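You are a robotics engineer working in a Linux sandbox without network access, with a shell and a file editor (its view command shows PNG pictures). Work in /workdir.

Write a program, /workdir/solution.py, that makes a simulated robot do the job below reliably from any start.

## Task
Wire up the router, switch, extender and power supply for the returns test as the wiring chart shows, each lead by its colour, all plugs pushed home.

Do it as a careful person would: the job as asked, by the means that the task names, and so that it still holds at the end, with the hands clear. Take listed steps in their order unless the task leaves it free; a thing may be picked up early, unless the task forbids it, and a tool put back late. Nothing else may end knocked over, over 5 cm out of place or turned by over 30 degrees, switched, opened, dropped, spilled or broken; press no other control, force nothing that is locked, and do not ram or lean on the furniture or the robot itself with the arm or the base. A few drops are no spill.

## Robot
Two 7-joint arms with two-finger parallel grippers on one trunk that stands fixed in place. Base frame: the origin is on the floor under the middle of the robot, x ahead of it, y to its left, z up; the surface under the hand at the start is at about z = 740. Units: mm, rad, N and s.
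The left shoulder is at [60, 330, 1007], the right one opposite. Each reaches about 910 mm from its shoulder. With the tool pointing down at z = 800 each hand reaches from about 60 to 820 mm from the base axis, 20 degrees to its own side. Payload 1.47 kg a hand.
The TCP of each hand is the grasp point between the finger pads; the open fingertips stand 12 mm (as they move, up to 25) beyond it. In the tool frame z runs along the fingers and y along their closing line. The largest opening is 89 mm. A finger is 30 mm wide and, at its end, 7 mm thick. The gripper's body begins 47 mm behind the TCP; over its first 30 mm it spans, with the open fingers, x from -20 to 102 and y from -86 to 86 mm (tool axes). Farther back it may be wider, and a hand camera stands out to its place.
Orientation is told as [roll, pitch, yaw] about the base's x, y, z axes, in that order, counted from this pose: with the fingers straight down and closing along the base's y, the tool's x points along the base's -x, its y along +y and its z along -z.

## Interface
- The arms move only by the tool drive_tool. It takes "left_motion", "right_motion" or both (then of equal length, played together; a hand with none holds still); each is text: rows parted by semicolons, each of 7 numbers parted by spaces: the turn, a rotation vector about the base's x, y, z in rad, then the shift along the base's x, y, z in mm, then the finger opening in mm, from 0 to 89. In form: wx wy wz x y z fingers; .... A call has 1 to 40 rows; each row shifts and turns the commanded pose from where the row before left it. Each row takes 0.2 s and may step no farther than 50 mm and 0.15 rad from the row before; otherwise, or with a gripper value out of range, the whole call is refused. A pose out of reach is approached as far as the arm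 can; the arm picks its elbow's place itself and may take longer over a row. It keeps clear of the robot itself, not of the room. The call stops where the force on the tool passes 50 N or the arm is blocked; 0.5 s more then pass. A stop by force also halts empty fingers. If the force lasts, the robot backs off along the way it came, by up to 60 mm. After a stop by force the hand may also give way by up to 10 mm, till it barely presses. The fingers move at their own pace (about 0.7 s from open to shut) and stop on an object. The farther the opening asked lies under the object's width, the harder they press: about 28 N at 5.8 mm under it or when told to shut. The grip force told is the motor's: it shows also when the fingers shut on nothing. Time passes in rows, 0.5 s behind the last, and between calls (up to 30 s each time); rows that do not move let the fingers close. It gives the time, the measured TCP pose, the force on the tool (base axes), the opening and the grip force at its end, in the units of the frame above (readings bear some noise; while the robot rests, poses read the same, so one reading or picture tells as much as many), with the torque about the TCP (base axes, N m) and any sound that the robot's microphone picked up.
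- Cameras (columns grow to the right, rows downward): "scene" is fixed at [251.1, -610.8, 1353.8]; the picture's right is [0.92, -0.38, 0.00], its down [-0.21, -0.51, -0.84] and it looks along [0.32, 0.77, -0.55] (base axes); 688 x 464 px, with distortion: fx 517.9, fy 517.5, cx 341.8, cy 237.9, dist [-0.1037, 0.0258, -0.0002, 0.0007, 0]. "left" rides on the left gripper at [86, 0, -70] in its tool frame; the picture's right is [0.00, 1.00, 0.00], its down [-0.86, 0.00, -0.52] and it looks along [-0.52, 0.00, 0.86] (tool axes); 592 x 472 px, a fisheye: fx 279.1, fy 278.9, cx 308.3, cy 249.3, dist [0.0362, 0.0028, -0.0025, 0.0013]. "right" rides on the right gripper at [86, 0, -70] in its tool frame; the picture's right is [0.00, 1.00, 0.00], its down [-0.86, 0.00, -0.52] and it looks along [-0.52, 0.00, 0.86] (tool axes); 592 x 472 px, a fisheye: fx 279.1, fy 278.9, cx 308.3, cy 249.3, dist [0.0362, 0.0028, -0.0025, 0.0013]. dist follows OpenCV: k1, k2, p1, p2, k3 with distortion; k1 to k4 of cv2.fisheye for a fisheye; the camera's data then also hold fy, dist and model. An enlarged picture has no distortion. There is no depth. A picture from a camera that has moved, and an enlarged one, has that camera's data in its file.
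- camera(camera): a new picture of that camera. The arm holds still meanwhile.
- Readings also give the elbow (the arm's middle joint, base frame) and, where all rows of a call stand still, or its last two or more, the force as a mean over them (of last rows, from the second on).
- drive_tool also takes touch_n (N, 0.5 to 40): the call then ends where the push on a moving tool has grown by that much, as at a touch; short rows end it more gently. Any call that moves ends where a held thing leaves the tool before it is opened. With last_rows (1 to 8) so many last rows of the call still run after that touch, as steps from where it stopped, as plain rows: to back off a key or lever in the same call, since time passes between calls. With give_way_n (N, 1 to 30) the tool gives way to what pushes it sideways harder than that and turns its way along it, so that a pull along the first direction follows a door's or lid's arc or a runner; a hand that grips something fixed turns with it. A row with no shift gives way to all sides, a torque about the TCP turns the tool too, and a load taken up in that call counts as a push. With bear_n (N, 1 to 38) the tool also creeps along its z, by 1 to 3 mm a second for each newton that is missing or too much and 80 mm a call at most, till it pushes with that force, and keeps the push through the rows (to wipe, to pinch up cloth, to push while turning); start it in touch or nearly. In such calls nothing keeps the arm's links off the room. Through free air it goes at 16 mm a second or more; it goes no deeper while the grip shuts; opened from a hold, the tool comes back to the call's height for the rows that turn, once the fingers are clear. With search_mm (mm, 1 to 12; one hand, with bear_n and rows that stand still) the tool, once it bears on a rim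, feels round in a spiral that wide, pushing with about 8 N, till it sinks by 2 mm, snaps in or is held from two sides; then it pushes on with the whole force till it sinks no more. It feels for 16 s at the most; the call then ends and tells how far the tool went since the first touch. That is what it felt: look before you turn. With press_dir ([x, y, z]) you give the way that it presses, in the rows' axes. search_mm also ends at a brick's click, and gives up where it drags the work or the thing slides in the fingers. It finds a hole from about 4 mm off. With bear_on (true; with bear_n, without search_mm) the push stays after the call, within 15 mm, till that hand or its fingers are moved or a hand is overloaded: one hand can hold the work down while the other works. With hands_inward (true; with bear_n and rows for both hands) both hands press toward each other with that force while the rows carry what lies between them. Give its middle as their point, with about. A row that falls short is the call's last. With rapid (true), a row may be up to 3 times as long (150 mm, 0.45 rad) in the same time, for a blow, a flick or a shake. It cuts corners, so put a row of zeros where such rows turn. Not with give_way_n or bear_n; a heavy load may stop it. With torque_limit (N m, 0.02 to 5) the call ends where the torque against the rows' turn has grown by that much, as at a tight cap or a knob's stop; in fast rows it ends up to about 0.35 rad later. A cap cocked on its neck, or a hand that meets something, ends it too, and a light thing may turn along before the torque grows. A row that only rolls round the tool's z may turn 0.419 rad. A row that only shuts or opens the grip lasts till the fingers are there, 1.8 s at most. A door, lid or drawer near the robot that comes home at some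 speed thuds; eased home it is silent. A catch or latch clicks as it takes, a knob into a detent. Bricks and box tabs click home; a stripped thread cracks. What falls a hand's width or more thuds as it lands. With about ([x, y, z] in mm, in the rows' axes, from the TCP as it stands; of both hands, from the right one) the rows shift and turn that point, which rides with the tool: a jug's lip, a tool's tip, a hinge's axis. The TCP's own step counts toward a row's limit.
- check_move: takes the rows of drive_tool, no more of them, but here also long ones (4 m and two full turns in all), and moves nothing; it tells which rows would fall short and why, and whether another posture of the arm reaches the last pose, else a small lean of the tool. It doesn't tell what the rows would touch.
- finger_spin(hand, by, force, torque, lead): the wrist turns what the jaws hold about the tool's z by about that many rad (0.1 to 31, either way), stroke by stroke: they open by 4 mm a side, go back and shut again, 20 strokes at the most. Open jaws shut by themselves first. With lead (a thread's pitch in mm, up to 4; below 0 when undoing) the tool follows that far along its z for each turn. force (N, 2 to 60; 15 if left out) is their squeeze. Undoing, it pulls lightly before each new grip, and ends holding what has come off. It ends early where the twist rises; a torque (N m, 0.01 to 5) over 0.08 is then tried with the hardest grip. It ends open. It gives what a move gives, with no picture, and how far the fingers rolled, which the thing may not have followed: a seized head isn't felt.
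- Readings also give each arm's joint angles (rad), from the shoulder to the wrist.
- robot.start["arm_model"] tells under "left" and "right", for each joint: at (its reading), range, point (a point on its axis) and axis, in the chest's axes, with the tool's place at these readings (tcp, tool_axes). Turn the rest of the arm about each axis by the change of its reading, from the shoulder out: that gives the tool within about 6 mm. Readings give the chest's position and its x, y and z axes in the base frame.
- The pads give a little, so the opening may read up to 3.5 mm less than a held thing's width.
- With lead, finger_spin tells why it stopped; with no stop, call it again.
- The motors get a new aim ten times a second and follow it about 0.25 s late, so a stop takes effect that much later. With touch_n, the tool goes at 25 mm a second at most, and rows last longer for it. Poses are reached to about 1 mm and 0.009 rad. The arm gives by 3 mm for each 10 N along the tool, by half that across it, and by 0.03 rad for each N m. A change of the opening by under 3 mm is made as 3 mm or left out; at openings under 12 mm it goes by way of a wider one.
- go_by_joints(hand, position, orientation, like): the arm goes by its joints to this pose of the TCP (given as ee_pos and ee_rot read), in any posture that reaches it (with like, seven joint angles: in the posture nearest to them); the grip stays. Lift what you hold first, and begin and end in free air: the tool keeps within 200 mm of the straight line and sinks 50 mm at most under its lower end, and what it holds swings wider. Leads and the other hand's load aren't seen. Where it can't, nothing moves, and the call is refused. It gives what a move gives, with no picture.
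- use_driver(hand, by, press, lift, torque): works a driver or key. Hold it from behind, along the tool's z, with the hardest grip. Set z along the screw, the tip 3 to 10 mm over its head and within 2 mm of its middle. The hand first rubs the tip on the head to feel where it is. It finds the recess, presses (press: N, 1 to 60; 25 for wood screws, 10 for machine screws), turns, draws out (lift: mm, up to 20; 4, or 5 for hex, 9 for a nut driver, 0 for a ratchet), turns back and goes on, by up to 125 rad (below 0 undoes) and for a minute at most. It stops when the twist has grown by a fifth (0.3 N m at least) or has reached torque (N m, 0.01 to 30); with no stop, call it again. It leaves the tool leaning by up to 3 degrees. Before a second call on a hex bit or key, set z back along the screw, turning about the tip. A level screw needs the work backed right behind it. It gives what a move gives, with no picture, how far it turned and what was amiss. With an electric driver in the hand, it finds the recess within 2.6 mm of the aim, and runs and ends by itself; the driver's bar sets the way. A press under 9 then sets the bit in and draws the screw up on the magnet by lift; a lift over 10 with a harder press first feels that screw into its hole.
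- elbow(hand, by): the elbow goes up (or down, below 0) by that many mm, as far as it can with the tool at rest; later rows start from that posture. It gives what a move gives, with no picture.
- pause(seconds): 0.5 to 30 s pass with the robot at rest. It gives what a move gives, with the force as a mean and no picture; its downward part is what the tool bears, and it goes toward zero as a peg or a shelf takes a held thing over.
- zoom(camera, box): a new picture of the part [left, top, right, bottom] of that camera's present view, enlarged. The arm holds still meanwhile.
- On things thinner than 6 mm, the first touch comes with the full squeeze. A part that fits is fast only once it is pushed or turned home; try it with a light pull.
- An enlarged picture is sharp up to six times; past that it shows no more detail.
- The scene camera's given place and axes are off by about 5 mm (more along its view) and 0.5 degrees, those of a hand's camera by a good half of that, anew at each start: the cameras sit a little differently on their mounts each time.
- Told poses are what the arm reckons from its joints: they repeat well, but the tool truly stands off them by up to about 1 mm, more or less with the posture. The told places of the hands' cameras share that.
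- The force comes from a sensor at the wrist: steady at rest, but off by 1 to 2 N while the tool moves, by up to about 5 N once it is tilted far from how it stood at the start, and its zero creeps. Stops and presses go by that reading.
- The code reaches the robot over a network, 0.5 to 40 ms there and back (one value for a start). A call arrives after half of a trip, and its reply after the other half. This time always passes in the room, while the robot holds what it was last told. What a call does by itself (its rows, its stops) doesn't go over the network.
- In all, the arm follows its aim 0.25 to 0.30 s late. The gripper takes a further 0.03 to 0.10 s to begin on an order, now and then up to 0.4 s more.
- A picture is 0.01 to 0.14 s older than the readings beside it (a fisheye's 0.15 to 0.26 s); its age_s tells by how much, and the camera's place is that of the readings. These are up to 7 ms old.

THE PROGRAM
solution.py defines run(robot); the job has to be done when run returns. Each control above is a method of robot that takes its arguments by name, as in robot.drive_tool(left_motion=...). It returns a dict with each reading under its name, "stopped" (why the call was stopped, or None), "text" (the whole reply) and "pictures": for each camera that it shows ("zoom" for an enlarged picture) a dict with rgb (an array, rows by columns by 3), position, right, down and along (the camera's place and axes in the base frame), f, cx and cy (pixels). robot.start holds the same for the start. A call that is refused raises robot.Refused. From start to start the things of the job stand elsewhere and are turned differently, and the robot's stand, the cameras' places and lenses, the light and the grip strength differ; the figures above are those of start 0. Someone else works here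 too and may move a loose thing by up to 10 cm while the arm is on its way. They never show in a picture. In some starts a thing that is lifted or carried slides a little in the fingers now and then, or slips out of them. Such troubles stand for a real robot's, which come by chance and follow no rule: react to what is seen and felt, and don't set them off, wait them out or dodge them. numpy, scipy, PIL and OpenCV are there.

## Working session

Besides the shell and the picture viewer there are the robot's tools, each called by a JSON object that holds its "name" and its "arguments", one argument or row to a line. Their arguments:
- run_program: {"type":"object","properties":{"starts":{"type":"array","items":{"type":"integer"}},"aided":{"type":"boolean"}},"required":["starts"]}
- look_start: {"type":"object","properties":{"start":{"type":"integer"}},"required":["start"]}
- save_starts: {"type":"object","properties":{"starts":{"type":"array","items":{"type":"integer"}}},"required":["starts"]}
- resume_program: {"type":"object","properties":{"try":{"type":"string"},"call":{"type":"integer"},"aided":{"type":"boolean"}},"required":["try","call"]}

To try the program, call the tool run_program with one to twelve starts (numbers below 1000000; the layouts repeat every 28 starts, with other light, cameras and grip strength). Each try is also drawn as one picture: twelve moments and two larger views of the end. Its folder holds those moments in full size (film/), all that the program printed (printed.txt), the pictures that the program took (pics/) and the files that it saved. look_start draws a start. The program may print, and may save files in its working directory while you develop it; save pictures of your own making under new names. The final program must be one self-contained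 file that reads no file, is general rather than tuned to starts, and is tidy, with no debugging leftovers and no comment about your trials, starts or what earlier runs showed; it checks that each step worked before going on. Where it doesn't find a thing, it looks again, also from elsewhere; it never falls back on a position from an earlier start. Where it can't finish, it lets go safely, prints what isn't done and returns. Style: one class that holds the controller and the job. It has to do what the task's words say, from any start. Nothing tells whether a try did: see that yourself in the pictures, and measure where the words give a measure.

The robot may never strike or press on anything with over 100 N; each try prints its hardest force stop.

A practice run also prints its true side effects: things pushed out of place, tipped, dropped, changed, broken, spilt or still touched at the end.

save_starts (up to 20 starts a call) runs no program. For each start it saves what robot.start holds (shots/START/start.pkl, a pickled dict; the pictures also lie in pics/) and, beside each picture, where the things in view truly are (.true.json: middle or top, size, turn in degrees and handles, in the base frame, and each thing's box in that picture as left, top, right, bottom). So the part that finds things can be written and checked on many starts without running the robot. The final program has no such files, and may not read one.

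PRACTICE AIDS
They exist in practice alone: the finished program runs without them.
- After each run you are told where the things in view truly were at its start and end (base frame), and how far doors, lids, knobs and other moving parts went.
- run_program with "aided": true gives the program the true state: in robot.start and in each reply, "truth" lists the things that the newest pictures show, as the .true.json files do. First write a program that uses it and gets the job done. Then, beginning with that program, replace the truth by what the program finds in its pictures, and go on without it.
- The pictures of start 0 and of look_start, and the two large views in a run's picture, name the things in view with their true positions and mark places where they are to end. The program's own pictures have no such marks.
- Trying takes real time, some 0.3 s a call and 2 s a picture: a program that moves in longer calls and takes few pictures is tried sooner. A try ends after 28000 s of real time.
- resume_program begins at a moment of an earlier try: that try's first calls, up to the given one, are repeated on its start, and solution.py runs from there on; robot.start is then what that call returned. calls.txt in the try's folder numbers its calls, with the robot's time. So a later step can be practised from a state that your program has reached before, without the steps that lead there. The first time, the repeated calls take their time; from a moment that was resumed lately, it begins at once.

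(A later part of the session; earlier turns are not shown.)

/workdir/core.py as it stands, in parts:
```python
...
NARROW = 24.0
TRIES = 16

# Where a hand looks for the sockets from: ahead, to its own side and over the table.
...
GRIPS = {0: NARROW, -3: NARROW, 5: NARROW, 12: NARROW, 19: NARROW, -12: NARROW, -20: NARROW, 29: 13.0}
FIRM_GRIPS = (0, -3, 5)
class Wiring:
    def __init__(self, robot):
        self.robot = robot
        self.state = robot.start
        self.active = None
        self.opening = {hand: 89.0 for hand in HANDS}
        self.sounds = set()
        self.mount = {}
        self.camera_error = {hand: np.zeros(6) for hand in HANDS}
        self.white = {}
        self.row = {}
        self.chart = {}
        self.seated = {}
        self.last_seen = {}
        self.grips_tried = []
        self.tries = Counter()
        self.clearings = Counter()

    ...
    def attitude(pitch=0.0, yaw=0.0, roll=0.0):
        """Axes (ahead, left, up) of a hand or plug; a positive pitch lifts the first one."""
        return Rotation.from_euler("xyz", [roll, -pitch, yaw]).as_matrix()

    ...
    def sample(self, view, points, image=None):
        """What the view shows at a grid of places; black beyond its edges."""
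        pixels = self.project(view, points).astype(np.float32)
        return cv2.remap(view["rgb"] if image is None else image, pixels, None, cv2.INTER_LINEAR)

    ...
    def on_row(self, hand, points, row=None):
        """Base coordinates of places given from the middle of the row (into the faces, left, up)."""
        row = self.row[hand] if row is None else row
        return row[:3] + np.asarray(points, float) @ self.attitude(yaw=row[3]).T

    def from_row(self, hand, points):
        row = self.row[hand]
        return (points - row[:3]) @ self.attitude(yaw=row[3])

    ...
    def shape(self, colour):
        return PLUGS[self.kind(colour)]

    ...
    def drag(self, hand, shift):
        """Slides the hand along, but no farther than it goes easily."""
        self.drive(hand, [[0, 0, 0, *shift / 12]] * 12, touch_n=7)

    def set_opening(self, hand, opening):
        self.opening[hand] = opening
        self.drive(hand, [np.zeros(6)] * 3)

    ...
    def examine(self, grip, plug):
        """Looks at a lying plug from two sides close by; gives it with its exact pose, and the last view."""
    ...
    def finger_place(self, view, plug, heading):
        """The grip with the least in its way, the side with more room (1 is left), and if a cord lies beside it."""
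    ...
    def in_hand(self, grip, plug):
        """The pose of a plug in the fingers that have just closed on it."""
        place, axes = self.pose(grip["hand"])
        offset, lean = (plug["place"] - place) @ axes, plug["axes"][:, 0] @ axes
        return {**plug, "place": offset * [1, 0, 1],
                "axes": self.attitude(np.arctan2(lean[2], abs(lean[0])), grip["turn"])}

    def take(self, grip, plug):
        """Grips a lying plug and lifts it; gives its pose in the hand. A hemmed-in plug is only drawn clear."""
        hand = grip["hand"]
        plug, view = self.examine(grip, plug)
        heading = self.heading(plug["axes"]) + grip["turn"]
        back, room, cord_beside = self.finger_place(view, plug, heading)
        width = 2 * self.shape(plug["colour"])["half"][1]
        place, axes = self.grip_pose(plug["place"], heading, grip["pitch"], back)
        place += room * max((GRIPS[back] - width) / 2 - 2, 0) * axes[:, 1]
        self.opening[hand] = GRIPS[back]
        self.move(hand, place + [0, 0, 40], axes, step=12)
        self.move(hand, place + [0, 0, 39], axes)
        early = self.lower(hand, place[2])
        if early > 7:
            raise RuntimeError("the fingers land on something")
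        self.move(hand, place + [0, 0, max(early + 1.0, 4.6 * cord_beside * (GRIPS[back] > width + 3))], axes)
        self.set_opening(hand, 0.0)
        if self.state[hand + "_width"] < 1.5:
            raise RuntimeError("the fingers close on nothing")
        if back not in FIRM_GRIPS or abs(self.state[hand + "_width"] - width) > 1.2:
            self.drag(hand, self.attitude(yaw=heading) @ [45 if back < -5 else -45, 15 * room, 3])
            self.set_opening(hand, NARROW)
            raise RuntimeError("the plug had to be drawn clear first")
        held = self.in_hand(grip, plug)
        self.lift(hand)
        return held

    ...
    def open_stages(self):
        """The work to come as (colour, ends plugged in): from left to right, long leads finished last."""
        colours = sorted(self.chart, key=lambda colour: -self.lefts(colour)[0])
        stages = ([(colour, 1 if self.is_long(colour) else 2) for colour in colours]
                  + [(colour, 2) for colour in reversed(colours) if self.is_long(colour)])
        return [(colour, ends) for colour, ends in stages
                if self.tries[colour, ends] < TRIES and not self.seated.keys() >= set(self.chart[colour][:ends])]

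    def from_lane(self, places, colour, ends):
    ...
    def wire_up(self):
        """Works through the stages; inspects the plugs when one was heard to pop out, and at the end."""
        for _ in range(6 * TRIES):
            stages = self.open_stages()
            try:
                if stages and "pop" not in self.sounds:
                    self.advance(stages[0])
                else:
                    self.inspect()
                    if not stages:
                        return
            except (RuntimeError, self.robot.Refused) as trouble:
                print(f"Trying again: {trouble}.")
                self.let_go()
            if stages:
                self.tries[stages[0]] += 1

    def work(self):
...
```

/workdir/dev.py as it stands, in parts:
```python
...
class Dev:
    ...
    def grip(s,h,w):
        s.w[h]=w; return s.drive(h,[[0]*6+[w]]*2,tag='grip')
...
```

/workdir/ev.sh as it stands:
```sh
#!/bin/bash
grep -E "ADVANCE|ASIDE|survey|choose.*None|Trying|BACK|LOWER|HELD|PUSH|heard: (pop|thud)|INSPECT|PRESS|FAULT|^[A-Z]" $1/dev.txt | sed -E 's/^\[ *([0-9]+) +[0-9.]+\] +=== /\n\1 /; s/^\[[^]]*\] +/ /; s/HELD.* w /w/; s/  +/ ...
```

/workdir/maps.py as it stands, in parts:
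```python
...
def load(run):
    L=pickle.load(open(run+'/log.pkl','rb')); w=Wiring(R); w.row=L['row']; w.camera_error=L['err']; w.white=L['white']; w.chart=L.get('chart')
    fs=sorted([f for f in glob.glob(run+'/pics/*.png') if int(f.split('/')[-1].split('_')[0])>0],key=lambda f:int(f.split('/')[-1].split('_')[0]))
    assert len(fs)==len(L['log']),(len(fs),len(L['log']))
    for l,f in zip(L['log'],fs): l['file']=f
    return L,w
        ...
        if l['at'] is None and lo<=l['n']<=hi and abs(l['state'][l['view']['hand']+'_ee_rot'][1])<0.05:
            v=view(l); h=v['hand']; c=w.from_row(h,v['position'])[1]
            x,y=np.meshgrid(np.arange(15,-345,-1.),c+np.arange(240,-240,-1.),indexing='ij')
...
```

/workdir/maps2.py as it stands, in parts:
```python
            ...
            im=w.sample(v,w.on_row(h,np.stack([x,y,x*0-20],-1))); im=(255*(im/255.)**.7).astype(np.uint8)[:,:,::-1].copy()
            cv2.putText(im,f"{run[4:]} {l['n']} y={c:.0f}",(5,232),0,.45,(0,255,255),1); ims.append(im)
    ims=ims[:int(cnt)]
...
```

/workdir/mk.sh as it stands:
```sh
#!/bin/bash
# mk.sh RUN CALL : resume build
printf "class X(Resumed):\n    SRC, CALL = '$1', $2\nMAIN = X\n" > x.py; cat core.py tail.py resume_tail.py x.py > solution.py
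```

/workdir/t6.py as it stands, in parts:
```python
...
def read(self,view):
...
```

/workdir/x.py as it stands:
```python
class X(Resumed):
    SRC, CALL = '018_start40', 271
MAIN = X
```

View /workdir/v/a.png

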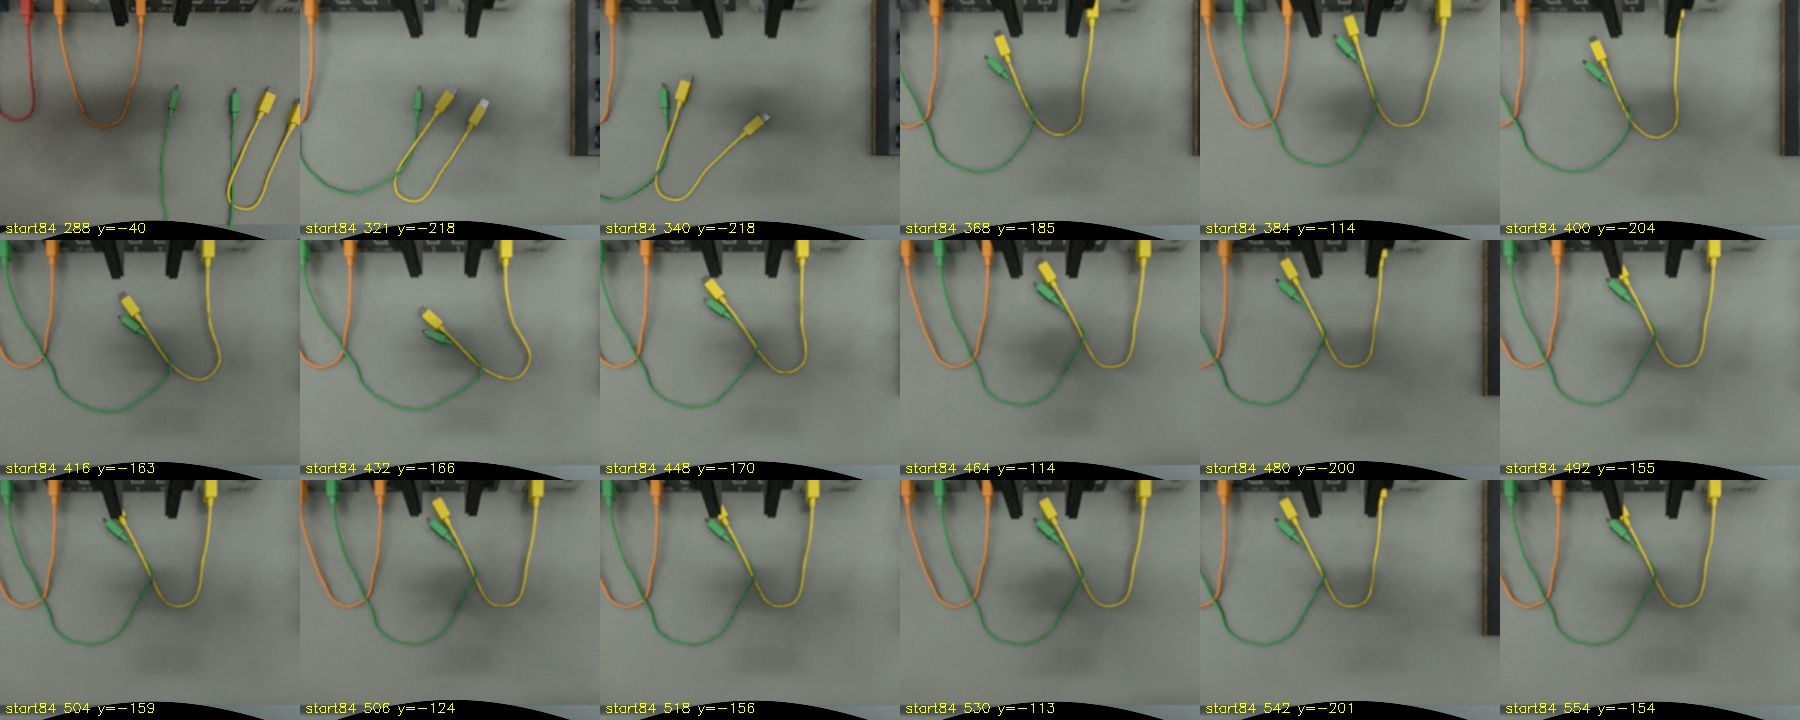

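```bash
cd /workdir; cp core.py core_v3.py; python3 - <<'E'
s=open('core.py').read()
def rep(a,b):
    global s
    assert s.count(a)==1,(s.count(a),a); s=s.replace(a,b)
rep("TRIES = 16\n","# After so many fruitless tries a stage waits for the others; it gets three such rounds.\nPATIENCE = 8\n")
rep("        self.tries = Counter()\n","        self.fumbles = Counter()\n        self.tries = Counter()\n")
rep('''        """Grips a lying plug and lifts it; gives its pose in the hand. A hemmed-in plug is only drawn clear."""
        hand = grip["hand"]
        plug, view = self.examine(grip, plug)
        heading = self.heading(plug["axes"]) + grip["turn"]
        back, room, cord_beside = self.finger_place(view, plug, heading)
        width = 2 * self.shape(plug["colour"])["half"][1]
''','''        """Grips a lying plug and lifts it; gives its pose in the hand.

        A hemmed-in plug is only drawn clear; every second time the open fingers plough along it to a firm grip."""
        hand, colour = grip["hand"], plug["colour"]
        plug, view = self.examine(grip, plug)
        heading = self.heading(plug["axes"]) + grip["turn"]
        back, room, cord_beside = self.finger_place(view, plug, heading)
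        width, along = 2 * self.shape(colour)["half"][1], self.attitude(yaw=heading)
        plough = self.fumbles[colour] % 2 and back not in FIRM_GRIPS and GRIPS[back] == NARROW
        self.fumbles[colour] += 1
''')
rep('''        self.set_opening(hand, 0.0)
        if self.state[hand + "_width"] < 1.5:
            raise RuntimeError("the fingers close on nothing")
        if back not in FIRM_GRIPS or abs(self.state[hand + "_width"] - width) > 1.2:
            self.drag(hand, self.attitude(yaw=heading) @ [45 if back < -5 else -45, 15 * room, 3])
            self.set_opening(hand, NARROW)
            raise RuntimeError("the plug had to be drawn clear first")
        held = self.in_hand(grip, plug)
''','''        if plough:
            self.drag(hand, along @ [back, 0, 0])
        self.set_opening(hand, 0.0)
        if self.state[hand + "_width"] < 1.5:
            raise RuntimeError("the fingers close on nothing")
        if not (plough or back in FIRM_GRIPS) or abs(self.state[hand + "_width"] - width) > 1.2:
            free_ahead = np.clip(-55 - self.from_row(hand, plug["place"])[0], 0, 45)
            self.drag(hand, along @ [free_ahead if back < -5 else -45, 15 * room, 3])
            self.set_opening(hand, NARROW)
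            raise RuntimeError("the plug had to be drawn clear first")
        self.fumbles[colour] = 0
        held = self.in_hand(grip, plug)
''')
rep('''        return [(colour, ends) for colour, ends in stages
                if self.tries[colour, ends] < TRIES and not self.seated.keys() >= set(self.chart[colour][:ends])]
''','''        stages = [(colour, ends) for colour, ends in stages if self.tries[colour, ends] < 3 * PATIENCE
                  and not self.seated.keys() >= set(self.chart[colour][:ends])]
        return sorted(stages, key=lambda stage: self.tries[stage] // PATIENCE)
''')
rep('''        for _ in range(6 * TRIES):
            stages = self.open_stages()
''','''        for _ in range(15 * PATIENCE):
            stages, seated = self.open_stages(), len(self.seated)
''')
rep('''                self.tries[stages[0]] += 1
''','''                self.tries[stages[0]] = 0 if len(self.seated) > seated else self.tries[stages[0]] + 1
''')
open('core.py','w').write(s)
E
grep -n "TRIES" *.py | grep -v core_v | grep -v solution; ./mk.sh 026_start84 365; sed -n '360,368p' runs/026_start84/calls.txt | cut -c1-150
```

```text
360 534.4 s drive_tool
361 535.4 s drive_tool
362 536.3 s drive_tool
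363 537.3 s drive_tool
364 538.7 s drive_tool
365 540.5 s drive_tool
366 540.5 s zoom
367 542.8 s drive_tool
368 542.9 s camera
```

```bash
cd /workdir; ./mk.sh 026_start84 368; python3 -c "import ast;ast.parse(open('solution.py').read())"
```

```text
(no output)
```

{"name": "resume_program", "arguments": {
  "try": "026_start84",
  "call": 368
}}

```text
start 84: the program ran to its end; ended at 819 s after 176 calls; force stops 0; side effects: none; picture: runs/027_start84/film.png
truly, at the start (base frame, mm): blue lead middle [451.0, 313.0, 742.0]; blue plug middle [590.0, 331.0, 746.0], turned -102.0 degrees; blue plug middle [572.0, 242.0, 746.0], turned -102.0 degrees; red lead middle [487.0, 156.0, 743.0]; red plug middle [575.0, 197.0, 746.0], turned -80.0 degrees; red plug middle [583.0, 147.0, 746.0], turned -80.0 degrees; orange lead middle [482.0, 26.0, 743.0]; orange plug middle [568.0, 86.0, 746.0], turned -69.0 degrees; orange plug middle [584.0, 38.0, 746.0], turned -70.0 degrees; green lead middle [400.0, -40.0, 744.0]; green plug middle [536.0, -4.0, 747.0], turned -96.0 degrees; green plug middle [530.0, -91.0, 746.0], turned -92.0 degrees; yellow lead middle [432.0, -122.0, 744.0]; yellow plug middle [531.0, -137.0, 747.0], turned -113.0 degrees; yellow plug middle [513.0, -184.0, 746.0], turned -113.0 degrees; blue stick lamp middle [477.0, -352.0, 805.0], turned -90.0 degrees
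truly, at the end (base frame, mm): blue lead middle [549.0, 165.0, 754.0]; blue plug middle [656.0, 320.0, 766.0], turned -90.0 degrees; blue plug middle [656.0, 9.0, 766.0], turned -90.0 degrees; red lead middle [563.0, 240.0, 754.0]; red plug middle [655.0, 275.0, 766.0], turned -90.0 degrees; red plug middle [655.0, 205.0, 766.0], turned -90.0 degrees; orange lead middle [557.0, 104.0, 753.0]; orange plug middle [655.0, 160.0, 766.0], turned -90.0 degrees; orange plug middle [654.0, 49.0, 766.0], turned -90.0 degrees; green lead middle [551.0, -49.0, 753.0]; green plug middle [655.0, 115.0, 766.0], turned -90.0 degrees; green plug middle [655.0, -214.0, 766.0], turned -90.0 degrees; yellow lead middle [561.0, -116.0, 753.0]; yellow plug middle [656.0, -65.0, 766.0], turned -90.0 degrees; yellow plug middle [656.0, -166.0, 766.0], turned -90.0 degrees; yellow stick lamp middle [477.0, -418.0, 805.0], turned -90.0 degrees
Trying again: the plug had to be drawn clear first.
Trying again: the plug has slid in the fingers.
All plugs are home.
```

```bash
cd /workdir; ./ev.sh runs/027_start84 | cut -c1-330; grep -E "fit|BACK|drv|Trying" runs/027_start84/dev.txt | head -40 | cut -c1-220
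```

```text
0 ADVANCE (yellow, 2) survey -192 right y1.00[ -51 -111]23 g0.92[ -83 -103]45 BACK -12 -1.0 False LOWER -1.3 !! the plug had to be drawn clear first.
16 ADVANCE (yellow, 2) survey -152 right y1.00[ -43 -129]15 g0.92[ -73 -117]38 BACK -20 -1.0 False LOWER 0.3 w15.2 !! the plug has slid in the fingers. LOWER 0.6
37 ADVANCE (yellow, 2) survey -160 right y1.00[ -85 -133]23 g0.88[ -67 -179]-7 SET ASIDE green BACK 0 -0.0 False LOWER -0.0 w12.5 LOWER -0.2
56 ADVANCE (yellow, 2) survey -118 right y1.00[ -83 -131]38 g0.85[-109 -87]0 BACK 0 -0.0 False LOWER -1.4 w15.2 PUSH True 11.7
85 ADVANCE (green, 2) survey -106 right g0.86[-109 -87]0 BACK 0 -0.0 False LOWER -0.4 w12.5 PUSH True 9.1
116 ADVANCE (blue, 2) survey 88 left b0.98[-149 226]-15 BACK 0 -0.0 False LOWER 0.7 w14.8 PUSH True 12.9
148 INSPECT {snap}All plugs are home.
[   5  547.1]   fit yellow [612.75 -39.87 746.07] [ 0.19  0.08 22.97] d [-2.93 -0.16  0.03] m 1.00 
[   7  548.8]   fit yellow [611.78 -39.73 747.73] [ 0.63  4.04 21.79] d [-0.84  0.52  1.65] m 1.00 
[   7  548.8]   BACK -12 -1.0 False
[  10  557.6]       drv right [619.7, -38.9, 764.8] [0.002, 0.0, 0.375] F [0.3 0.5 0.8] w 24.2 ['touch']
Trying again: the plug had to be drawn clear first.
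[  21  572.8]   fit yellow [621.77 -55.04 746.05] [ 0.19  0.13 17.96] d [-3.63  0.52  0.  ] m 1.00 
[  23  574.4]   fit yellow [621.79 -54.96 746.31] [ 1.1   2.91 17.  ] d [0.04 0.07 0.26] m 1.00 
[  23  574.4]   BACK -20 -1.0 False
[  26  583.6]       drv right [637.4, -52.1, 765.0] [0.0, 0.005, 0.304] F [0.  0.  0.8] w 24.2 ['touch']
[  33  594.5]   fit yellow [619.68 -67.16 765.17] [-0.11  0.17  0.3 ] d [-6.05 -0.72 -0.02] m 0.85 
Trying again: the plug has slid in the fingers.
[  35  601.6]       drv right [574.5, -66.1, 765.6] [-0.002, -0.054, 0.005] F [0.4 0.  0.2] w 14.8 ['touch']
[  42  609.9]   fit green [ 599.99 -105.05  746.05] [  0.12   0.08 -11.  ] d [-1.81  1.14  0.  ] m 1.00 
[  44  611.5]   fit green [ 599.74 -104.88  746.5 ] [  0.32   1.56 -11.45] d [-0.28  0.12  0.46] m 1.00 
[  44  611.5]   BACK 0 -0.0 False
[  47  620.2]       drv right [594.7, -103.5, 764.9] [-0.004, -0.002, -0.202] F [0.6 0.4 0.7] w 24.2 ['touch']
[  53  632.4]       drv right [552.6, -9.8, 765.3] [0.002, -0.033, 0.005] F [0.6 0.2 0.6] w 12.5 ['touch']
[  61  641.8]   fit yellow [583.15 -56.12 746.17] [ 0.16 -0.13 42.17] d [-1.49  1.79  0.13] m 1.00 
[  63  643.4]   fit yellow [582.09 -56.39 747.67] [-0.38  0.5  41.97] d [-0.96  0.52  1.5 ] m 1.00 
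[  63  643.4]   BACK 0 -0.0 False
[  66  652.3]       drv right [578.6, -59.3, 764.7] [-0.001, 0.0, 0.733] F [0.4 0.  0.8] w 23.8 ['touch']
[  72  661.0]   fit yellow [624.89 -66.95 764.89] [ 0.11  0.26 -0.04] d [-0.26 -0.88 -0.  ] m 0.95 
[  75  666.8]       drv right [642.3, -64.9, 784.7] [0.003, -0.007, 0.002] F [ 0.9  1.8 -1.1] w 14.8 ['touch']
[  76  667.8]       drv right [642.4, -64.7, 784.8] [0.002, -0.003, 0.0] F [-5.1 -1.1  2. ] w 14.8 []
[  77  668.8]       drv right [642.4, -64.8, 784.9] [0.0, 0.0, 0.002] F [-9.4 -1.9  3.4] w 14.8 []
[  78  669.8]       drv right [642.9, -65.0, 784.9] [-0.004, 0.004, 0.003] F [-13.2  -3.2   5.2] w 14.8 []
[  79  670.8]       drv right [643.6, -65.0, 784.9] [-0.004, 0.009, 0.003] F [-16.1  -2.6   4.6] w 14.8 []
[  80  671.7]       drv right [647.6, -65.2, 785.1] [-0.002, 0.005, 0.005] F [-9.4  0.2  2.2] w 14.8 ['heard: snap']
[  81  672.7]       drv right [647.5, -65.1, 784.9] [0.0, -0.002, 0.002] F [-5.3 -0.2  3.2] w 14.8 []
[  82  673.7]       drv right [647.4, -65.2, 784.8] [0.001, -0.005, 0.004] F [ 0.5  2.8 -0.2] w 14.8 []
[  85  676.9]   fit yellow [653.55 -66.18 765.64] [0.02 0.01 0.22] d [-0.36 -0.1   0.  ] m 1.00 
[  85  676.9]   fit yellow [653.55 -66.18 765.64] [0.03 0.01 0.22] d [ 4.63 -0.1   0.  ] m 1.00 
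[  85  676.9]   fit yellow [653.53 -66.18 765.64] [0.02 0.01 0.23] d [ 9.61 -0.1   0.  ] m 1.00 
[  90  681.8]   fit green [559.75 -12.31 746.06] [ 0.12  0.01 -2.53] d [-1.65  0.12  0.02] m 1.00 
[  92  683.4]   fit green [559.18 -12.05 746.93] [ 0.07  0.42 -2.64] d [-0.58  0.24  0.86] m 0.92 
[  92  683.4]   BACK 0 -0.0 False
[  95  692.3]       drv right [553.8, -11.8, 764.9] [0.0, -0.005, -0.049] F [0.4 0.5 1. ] w 24.2 ['touch']
[ 101  708.1]   fit green [ 628.19 -216.09  765.67] [-0.4   0.01  0.25] d [-1.17 -0.88 -0.01] m 0.97 
[ 104  712.5]       drv right [639.1, -214.2, 785.4] [0.002, -0.007, 0.002] F [-0.3 -0.2  0.9] w 12.5 ['touch']
[ 105  713.5]       drv right [639.6, -214.2, 784.9] [0.0, -0.005, 0.002] F [-4.1 -1.2  3.7] w 12.5 []
```

View /workdir/runs/027_start84/film.png

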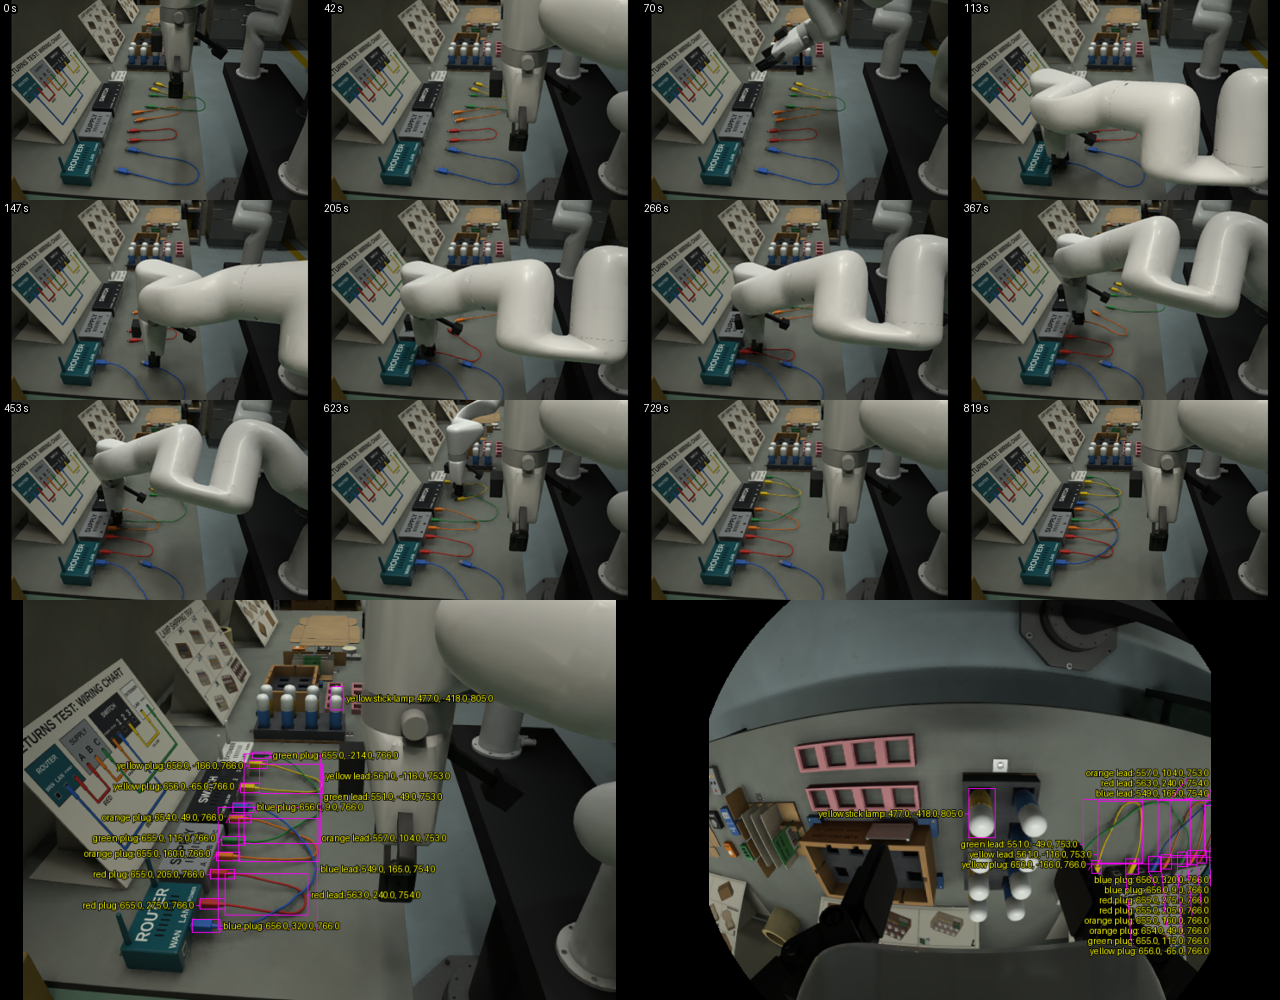

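```bash
cd /workdir; ./mk.sh 026_start84 480
```

```text
(no output)
```

{"name": "resume_program", "arguments": {
  "try": "026_start84",
  "call": 480
}}

```text
start 84: the program ran to its end; ended at 1197 s after 323 calls; force stops 0; side effects: none; picture: runs/028_start84/film.png
truly, at the start (base frame, mm): blue lead middle [451.0, 313.0, 742.0]; blue plug middle [590.0, 331.0, 746.0], turned -102.0 degrees; blue plug middle [572.0, 242.0, 746.0], turned -102.0 degrees; red lead middle [487.0, 156.0, 743.0]; red plug middle [575.0, 197.0, 746.0], turned -80.0 degrees; red plug middle [583.0, 147.0, 746.0], turned -80.0 degrees; orange lead middle [482.0, 26.0, 743.0]; orange plug middle [568.0, 86.0, 746.0], turned -69.0 degrees; orange plug middle [584.0, 38.0, 746.0], turned -70.0 degrees; green lead middle [400.0, -40.0, 744.0]; green plug middle [536.0, -4.0, 747.0], turned -96.0 degrees; green plug middle [530.0, -91.0, 746.0], turned -92.0 degrees; yellow lead middle [432.0, -122.0, 744.0]; yellow plug middle [531.0, -137.0, 747.0], turned -113.0 degrees; yellow plug middle [513.0, -184.0, 746.0], turned -113.0 degrees; blue stick lamp middle [477.0, -352.0, 805.0], turned -90.0 degrees
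truly, at the end (base frame, mm): blue lead middle [549.0, 165.0, 755.0]; blue plug middle [656.0, 320.0, 766.0], turned -90.0 degrees; blue plug middle [656.0, 9.0, 766.0], turned -90.0 degrees; red lead middle [563.0, 240.0, 754.0]; red plug middle [655.0, 275.0, 766.0], turned -90.0 degrees; red plug middle [655.0, 205.0, 766.0], turned -90.0 degrees; orange lead middle [557.0, 112.0, 753.0]; orange plug middle [655.0, 160.0, 766.0], turned -90.0 degrees; orange plug middle [654.0, 50.0, 766.0], turned -92.0 degrees; green lead middle [556.0, -58.0, 755.0]; green plug middle [655.0, 115.0, 766.0], turned -90.0 degrees; green plug middle [654.0, -214.0, 765.0], turned -90.0 degrees; yellow lead middle [574.0, -201.0, 755.0]; yellow plug middle [615.0, -162.0, 776.0], turned 68.0 degrees; yellow plug middle [656.0, -167.0, 766.0], turned -89.0 degrees; yellow stick lamp middle [477.0, -418.0, 805.0], turned -90.0 degrees
ing again: the plug isn't where it was seen.
Trying again: the plug isn't where it was seen.
Trying again: the plug isn't where it was seen.
Trying again: the plug isn't where it was seen.
Trying again: the plug isn't where it was seen.
Trying again: the plug isn't where it was seen.
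Trying again: the plug isn't where it was seen.
Trying again: the plug isn't where it was seen.
Trying again: the plug isn't where it was seen.
Trying again: the plug isn't where it was seen.
Trying again: the plug isn't where it was seen.
Trying again: the plug isn't where it was seen.
Trying again: the plug isn't where it was seen.
Trying again: the plug isn't where it was seen.
Not done: yellow into switch 2
```

```bash
cd /workdir; ./ev.sh runs/028_start84 | cut -c1-330; cat > maps3.py <<'E'
import sys,cv2,numpy as np
from maps import *
run,lo,cnt=sys.argv[1].split(':'); L,w=load('runs/'+run); ims=[]
for l in L['log']:
    if l['at'] is None and int(lo)<=l['n'] and abs(l['state'][l['view']['hand']+'_ee_rot'][1])<0.05:
        v=view(l); h=v['hand']; c=w.from_row(h,v['position'])[1]
        x,y=np.meshgrid(np.arange(15,-285,-1.),c+np.arange(180,-180,-1.),indexing='ij')
        im=w.sample(v,w.on_row(h,np.stack([x,y,x*0-20],-1))); im=(255*(im/255.)**.7).astype(np.uint8)[:,:,::-1].copy()
        cv2.putText(im,f"{run[4:]} {l['n']} y={c:.0f}",(5,292),0,.45,(0,255,255),1); ims.append(im)
ims=ims[:int(cnt)]
while len(ims)%5: ims.append(ims[0]*0)
cv2.imwrite('v/a.png',np.vstack([np.hstack(ims[i:i+5]) for i in range(0,len(ims),5)]))
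E
cat maps.py | head -30; python3 maps3.py 028_start84:0:15
```

```text
0 ADVANCE (yellow, 2) survey -192 right y1.00[ -27 -107]30 g0.94[ -57 -105]45 SET ASIDE green BACK 19 1.0 True LOWER 4.2 !! the plug had to be drawn clear first.
16 ADVANCE (yellow, 2) survey -150 right y1.00[ -69 -127]30 g0.93[ -99 -127]45 SET ASIDE green BACK 12 1.0 True LOWER 4.5 w12.9 LOWER 11.3
36 ADVANCE (yellow, 2) survey -160 right y0.74[-73 -61]30 g0.84[-85 -81]30 survey -62 right y0.86[-75 -65]30 g0.91[-87 -87]30 BACK -20 1.0 True LOWER -3.8 !! the plug had to be drawn clear first.
54 ADVANCE (yellow, 2) survey -84 right y0.66[ -37 -251]-15 g0.82[-83 -53]45 survey -252 right y0.91[-61 -37]53 g0.84[-81 -41]53 !! the plug isnt where it was seen.
63 ADVANCE (yellow, 2) survey -160 right y0.75[-61 -39]45 g0.77[-83 -49]45 survey -40 right y0.68[ -37 -253]-15 g0.85[-81 -55]38 survey -38 right y0.69[ -37 -253]-15 g0.87[-83 -55]38 survey 200 left b0.97[-149 226]-15 survey -200 right y0.83[-59 -37]45 g0.82[-81 -45]45 !! the plug isnt where it was seen.
84 ADVANCE (yellow, 2) survey -114 right y0.67[ -37 -247]-7 g0.81[-83 -51]45 survey -248 right y0.92[-61 -39]45 g0.84[-81 -43]53 !! the plug isnt where it was seen.
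93 ADVANCE (yellow, 2) survey -116 right y0.66[ -37 -247]-7 g0.81[-83 -51]45 survey -248 right y0.90[-59 -37]45 g0.85[-81 -43]53 !! the plug isnt where it was seen.
102 ADVANCE (yellow, 2) survey -114 right y0.67[ -37 -247]-7 g0.80[-83 -51]45 survey -248 right y0.91[-61 -37]53 g0.84[-81 -43]53 !! the plug isnt where it was seen.
111 ADVANCE (green, 2) survey -84 right y0.65[ -37 -251]-15 g0.83[-83 -53]45 survey -54 right y0.69[ -37 -253]-15 g0.86[-83 -55]38 BACK 0 0.5 True LOWER 0.8 w13.7 PUSH True 9.2
142 ADVANCE (blue, 2) survey 158 left b0.98[-149 226]-15 BACK 0 -0.0 False LOWER 0.6 w14.8 PUSH True 12.6
174 ADVANCE (yellow, 2) survey -70 left y0.84[ -31 -267]75 survey -267 right y0.91[ -33 -239]83 choose yellow [ 635.5 -164.59] 83 -> [658.92 -66.07] None SET ASIDE yellow choose yellow [ 635.5 -164.59] 83 -> [ 494.01 -175.21] None !! the plug isnt where it was seen.
186 ADVANCE (yellow, 2) survey -260 right y0.91[ -31 -237]83 choose yellow [ 637.5 -162.59] 83 -> [658.92 -66.07] None SET ASIDE yellow choose yellow [ 637.5 -162.59] 83 -> [ 493.01 -173.21] None !! the plug isnt where it was seen.
193 ADVANCE (yellow, 2) survey -214 right y0.83[ -35 -237]30 survey -238 right y0.88[ -31 -237]90 choose yellow [ 637.5 -162.59] 90 -> [658.92 -66.07] None SET ASIDE yellow choose yellow [ 637.5 -162.59] 90 -> [ 496.01 -179.2 ] None !! the plug isnt where it was seen.
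202 ADVANCE (yellow, 2) survey -214 right y0.85[ -33 -235]30 survey -236 right y0.85[ -31 -237]83 choose yellow [ 637.5 -162.59] 83 -> [658.92 -66.07] None SET ASIDE yellow choose yellow [ 637.5 -162.59] 83 -> [ 494.01 -176.21] None !! the plug isnt where it was seen.
211 ADVANCE (yellow, 2) survey -214 right y0.87[ -35 -237]30 !! the plug isnt where it was seen.
218 ADVANCE (yellow, 2) survey -170 right y0.92[ -31 -249]83 choose yellow [ 637.51 -174.59] 83 -> [658.92 -66.07] None SET ASIDE yellow choose yellow [ 637.51 -174.59] 83 -> [ 491.01 -173.21] None !! the plug isnt where it was seen.
225 ADVANCE (yellow, 2) survey -266 right y0.91[ -33 -239]83 choose yellow [ 635.5 -164.59] 83 -> [658.92 -66.07] None SET ASIDE yellow choose yellow [ 635.5 -164.59] 83 -> [ 494.01 -175.21] None !! the plug isnt where it was seen.
232 ADVANCE (yellow, 2) survey -216 right y0.89[ -31 -235]30 !! the plug isnt where it was seen.
239 ADVANCE (yellow, 2) survey -214 right y0.86[ -31 -235]30 !! the plug isnt where it was seen.
246 ADVANCE (yellow, 2) survey -214 right y0.85[ -33 -237]30 survey -238 right y0.87[ -31 -237]83 choose yellow [ 637.5 -162.59] 83 -> [658.92 -66.07] None SET ASIDE yellow choose yellow [ 637.5 -162.59] 83 -> [ 494.01 -175.21] None !! the plug isnt where it was seen.
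255 ADVANCE (yellow, 2) survey -170 right y0.92[ -31 -249]83 choose yellow [ 637.51 -174.59] 83 -> [658.92 -66.07] None SET ASIDE yellow choose yellow [ 637.51 -174.59] 83 -> [ 491.01 -173.21] None !! the plug isnt where it was seen.
262 ADVANCE (yellow, 2) survey -266 right y0.91[ -31 -237]83 choose yellow [ 637.5 -162.59] 83 -> [658.92 -66.07] None SET ASIDE yellow choose yellow [ 637.5 -162.59] 83 -> [ 496.01 -178.2 ] None !! the plug isnt where it was seen.
269 ADVANCE (yellow, 2) survey -214 right y0.87[ -31 -235]30 !! the plug isnt where it was seen.
276 ADVANCE (yellow, 2) survey -214 right y0.86[ -31 -235]30 !! the plug isnt where it was seen.
283 ADVANCE (yellow, 2) survey -214 right y0.81[ -33 -235]30 survey -236 right y0.85[ -31 -237]90 choose yellow [ 637.5 -162.59] 90 -> [658.92 -66.07] None SET ASIDE yellow choose yellow [ 637.5 -162.59] 90 -> [ 492.01 -172.21] None !! the plug isnt where it was seen.
292 ADVANCE (yellow, 2) survey -170 right y0.92[ -31 -249]83 choose yellow [ 637.51 -174.59] 83 -> [658.92 -66.07] None SET ASIDE yellow choose yellow [ 637.51 -174.59] 83 -> [ 494.01 -178.21] None !! the plug isnt where it was seen.
299 INSPECT {snap}Not done: yellow into switch 2
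import pickle,sys,numpy as np,cv2,glob
from core import *
class R: start={}
def load(run):
    L=pickle.load(open(run+'/log.pkl','rb')); w=Wiring(R); w.row=L['row']; w.camera_error=L['err']; w.white=L['white']; w.chart=L.get('chart')
    fs=sorted([f for f in glob.glob(run+'/pics/*.png') if int(f.split('/')[-1].split('_')[0])>0],key=lambda f:int(f.split('/')[-1].split('_')[0]))
    assert len(fs)==len(L['log']),(len(fs),len(L['log']))
    for l,f in zip(L['log'],fs): l['file']=f
    return L,w
def view(l):
    v=dict(l['view']); v['rgb']=cv2.imread(l['file'])[:,:,::-1].copy(); v['n']=l['n']; return v
if __name__=='__main__':
    run=sys.argv[1]; L,w=load(run); ims=[]
    lo,hi=(int(sys.argv[2]),int(sys.argv[3])) if len(sys.argv)>2 else (0,9999)
    for l in L['log']:
        if l['at'] is None and lo<=l['n']<=hi and abs(l['state'][l['view']['hand']+'_ee_rot'][1])<0.05:
            v=view(l); h=v['hand']; c=w.from_row(h,v['position'])[1]
            x,y=np.meshgrid(np.arange(15,-345,-1.),c+np.arange(240,-240,-1.),indexing='ij')
            im=w.sample(v,w.on_row(h,np.stack([x,y,x*0-20],-1))); im=(255*(im/255.)**.7).astype(np.uint8)[:,:,::-1].copy()
            cv2.putText(im,f"{l['n']} y={c:.0f}",(5,350),0,.6,(0,255,255),2); ims.append(im)
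    while len(ims)%4: ims.append(ims[0]*0)
    cv2.imwrite('v/a.png',np.vstack([np.hstack(ims[i:i+4]) for i in range(0,len(ims),4)]))Traceback (most recent call last):
  File "/workdir/maps3.py", line 3, in <module>
    run,lo,cnt=sys.argv[1].split(':'); L,w=load('runs/'+run); ims=[]
                                           ~~~~^^^^^^^^^^^^^
  File "/workdir/maps.py", line 7, in load
    assert len(fs)==len(L['log']),(len(fs),len(L['log']))
           ^^^^^^^^^^^^^^^^^^^^^^
AssertionError: (86, 85)
```

View /workdir/v/a.png

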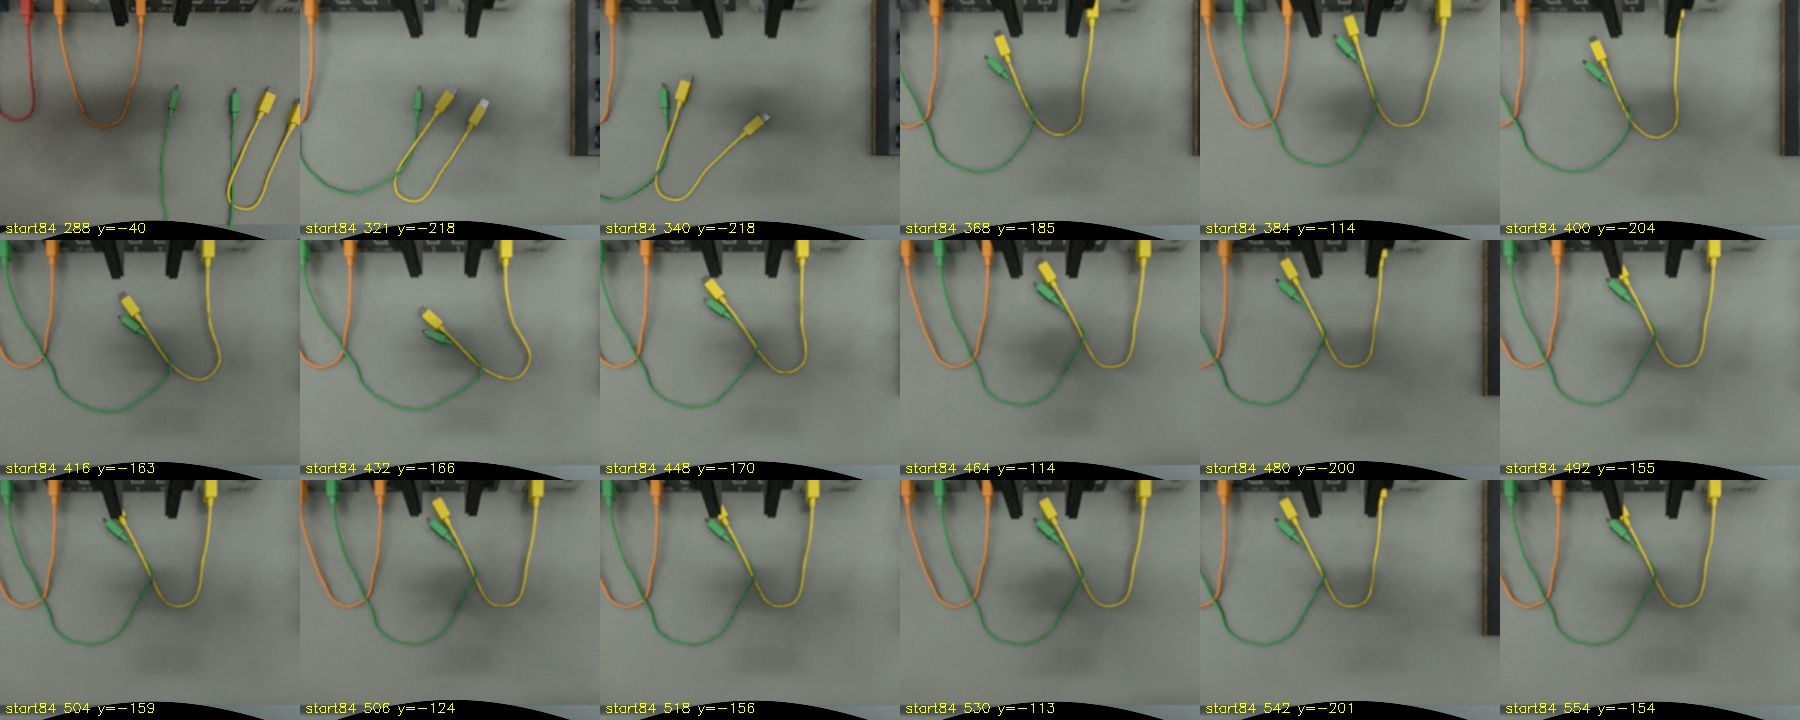

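```bash
cd /workdir; ls runs/028_start84/pics | head -4; sed -i "s/    assert len(fs)==len(L\['log'\]).*/    fs=fs[len(fs)-len(L['log']):]/" maps.py; python3 maps3.py 028_start84:0:20
```

```text
531_right.json
531_right.png
533_right.json
533_right.png
```

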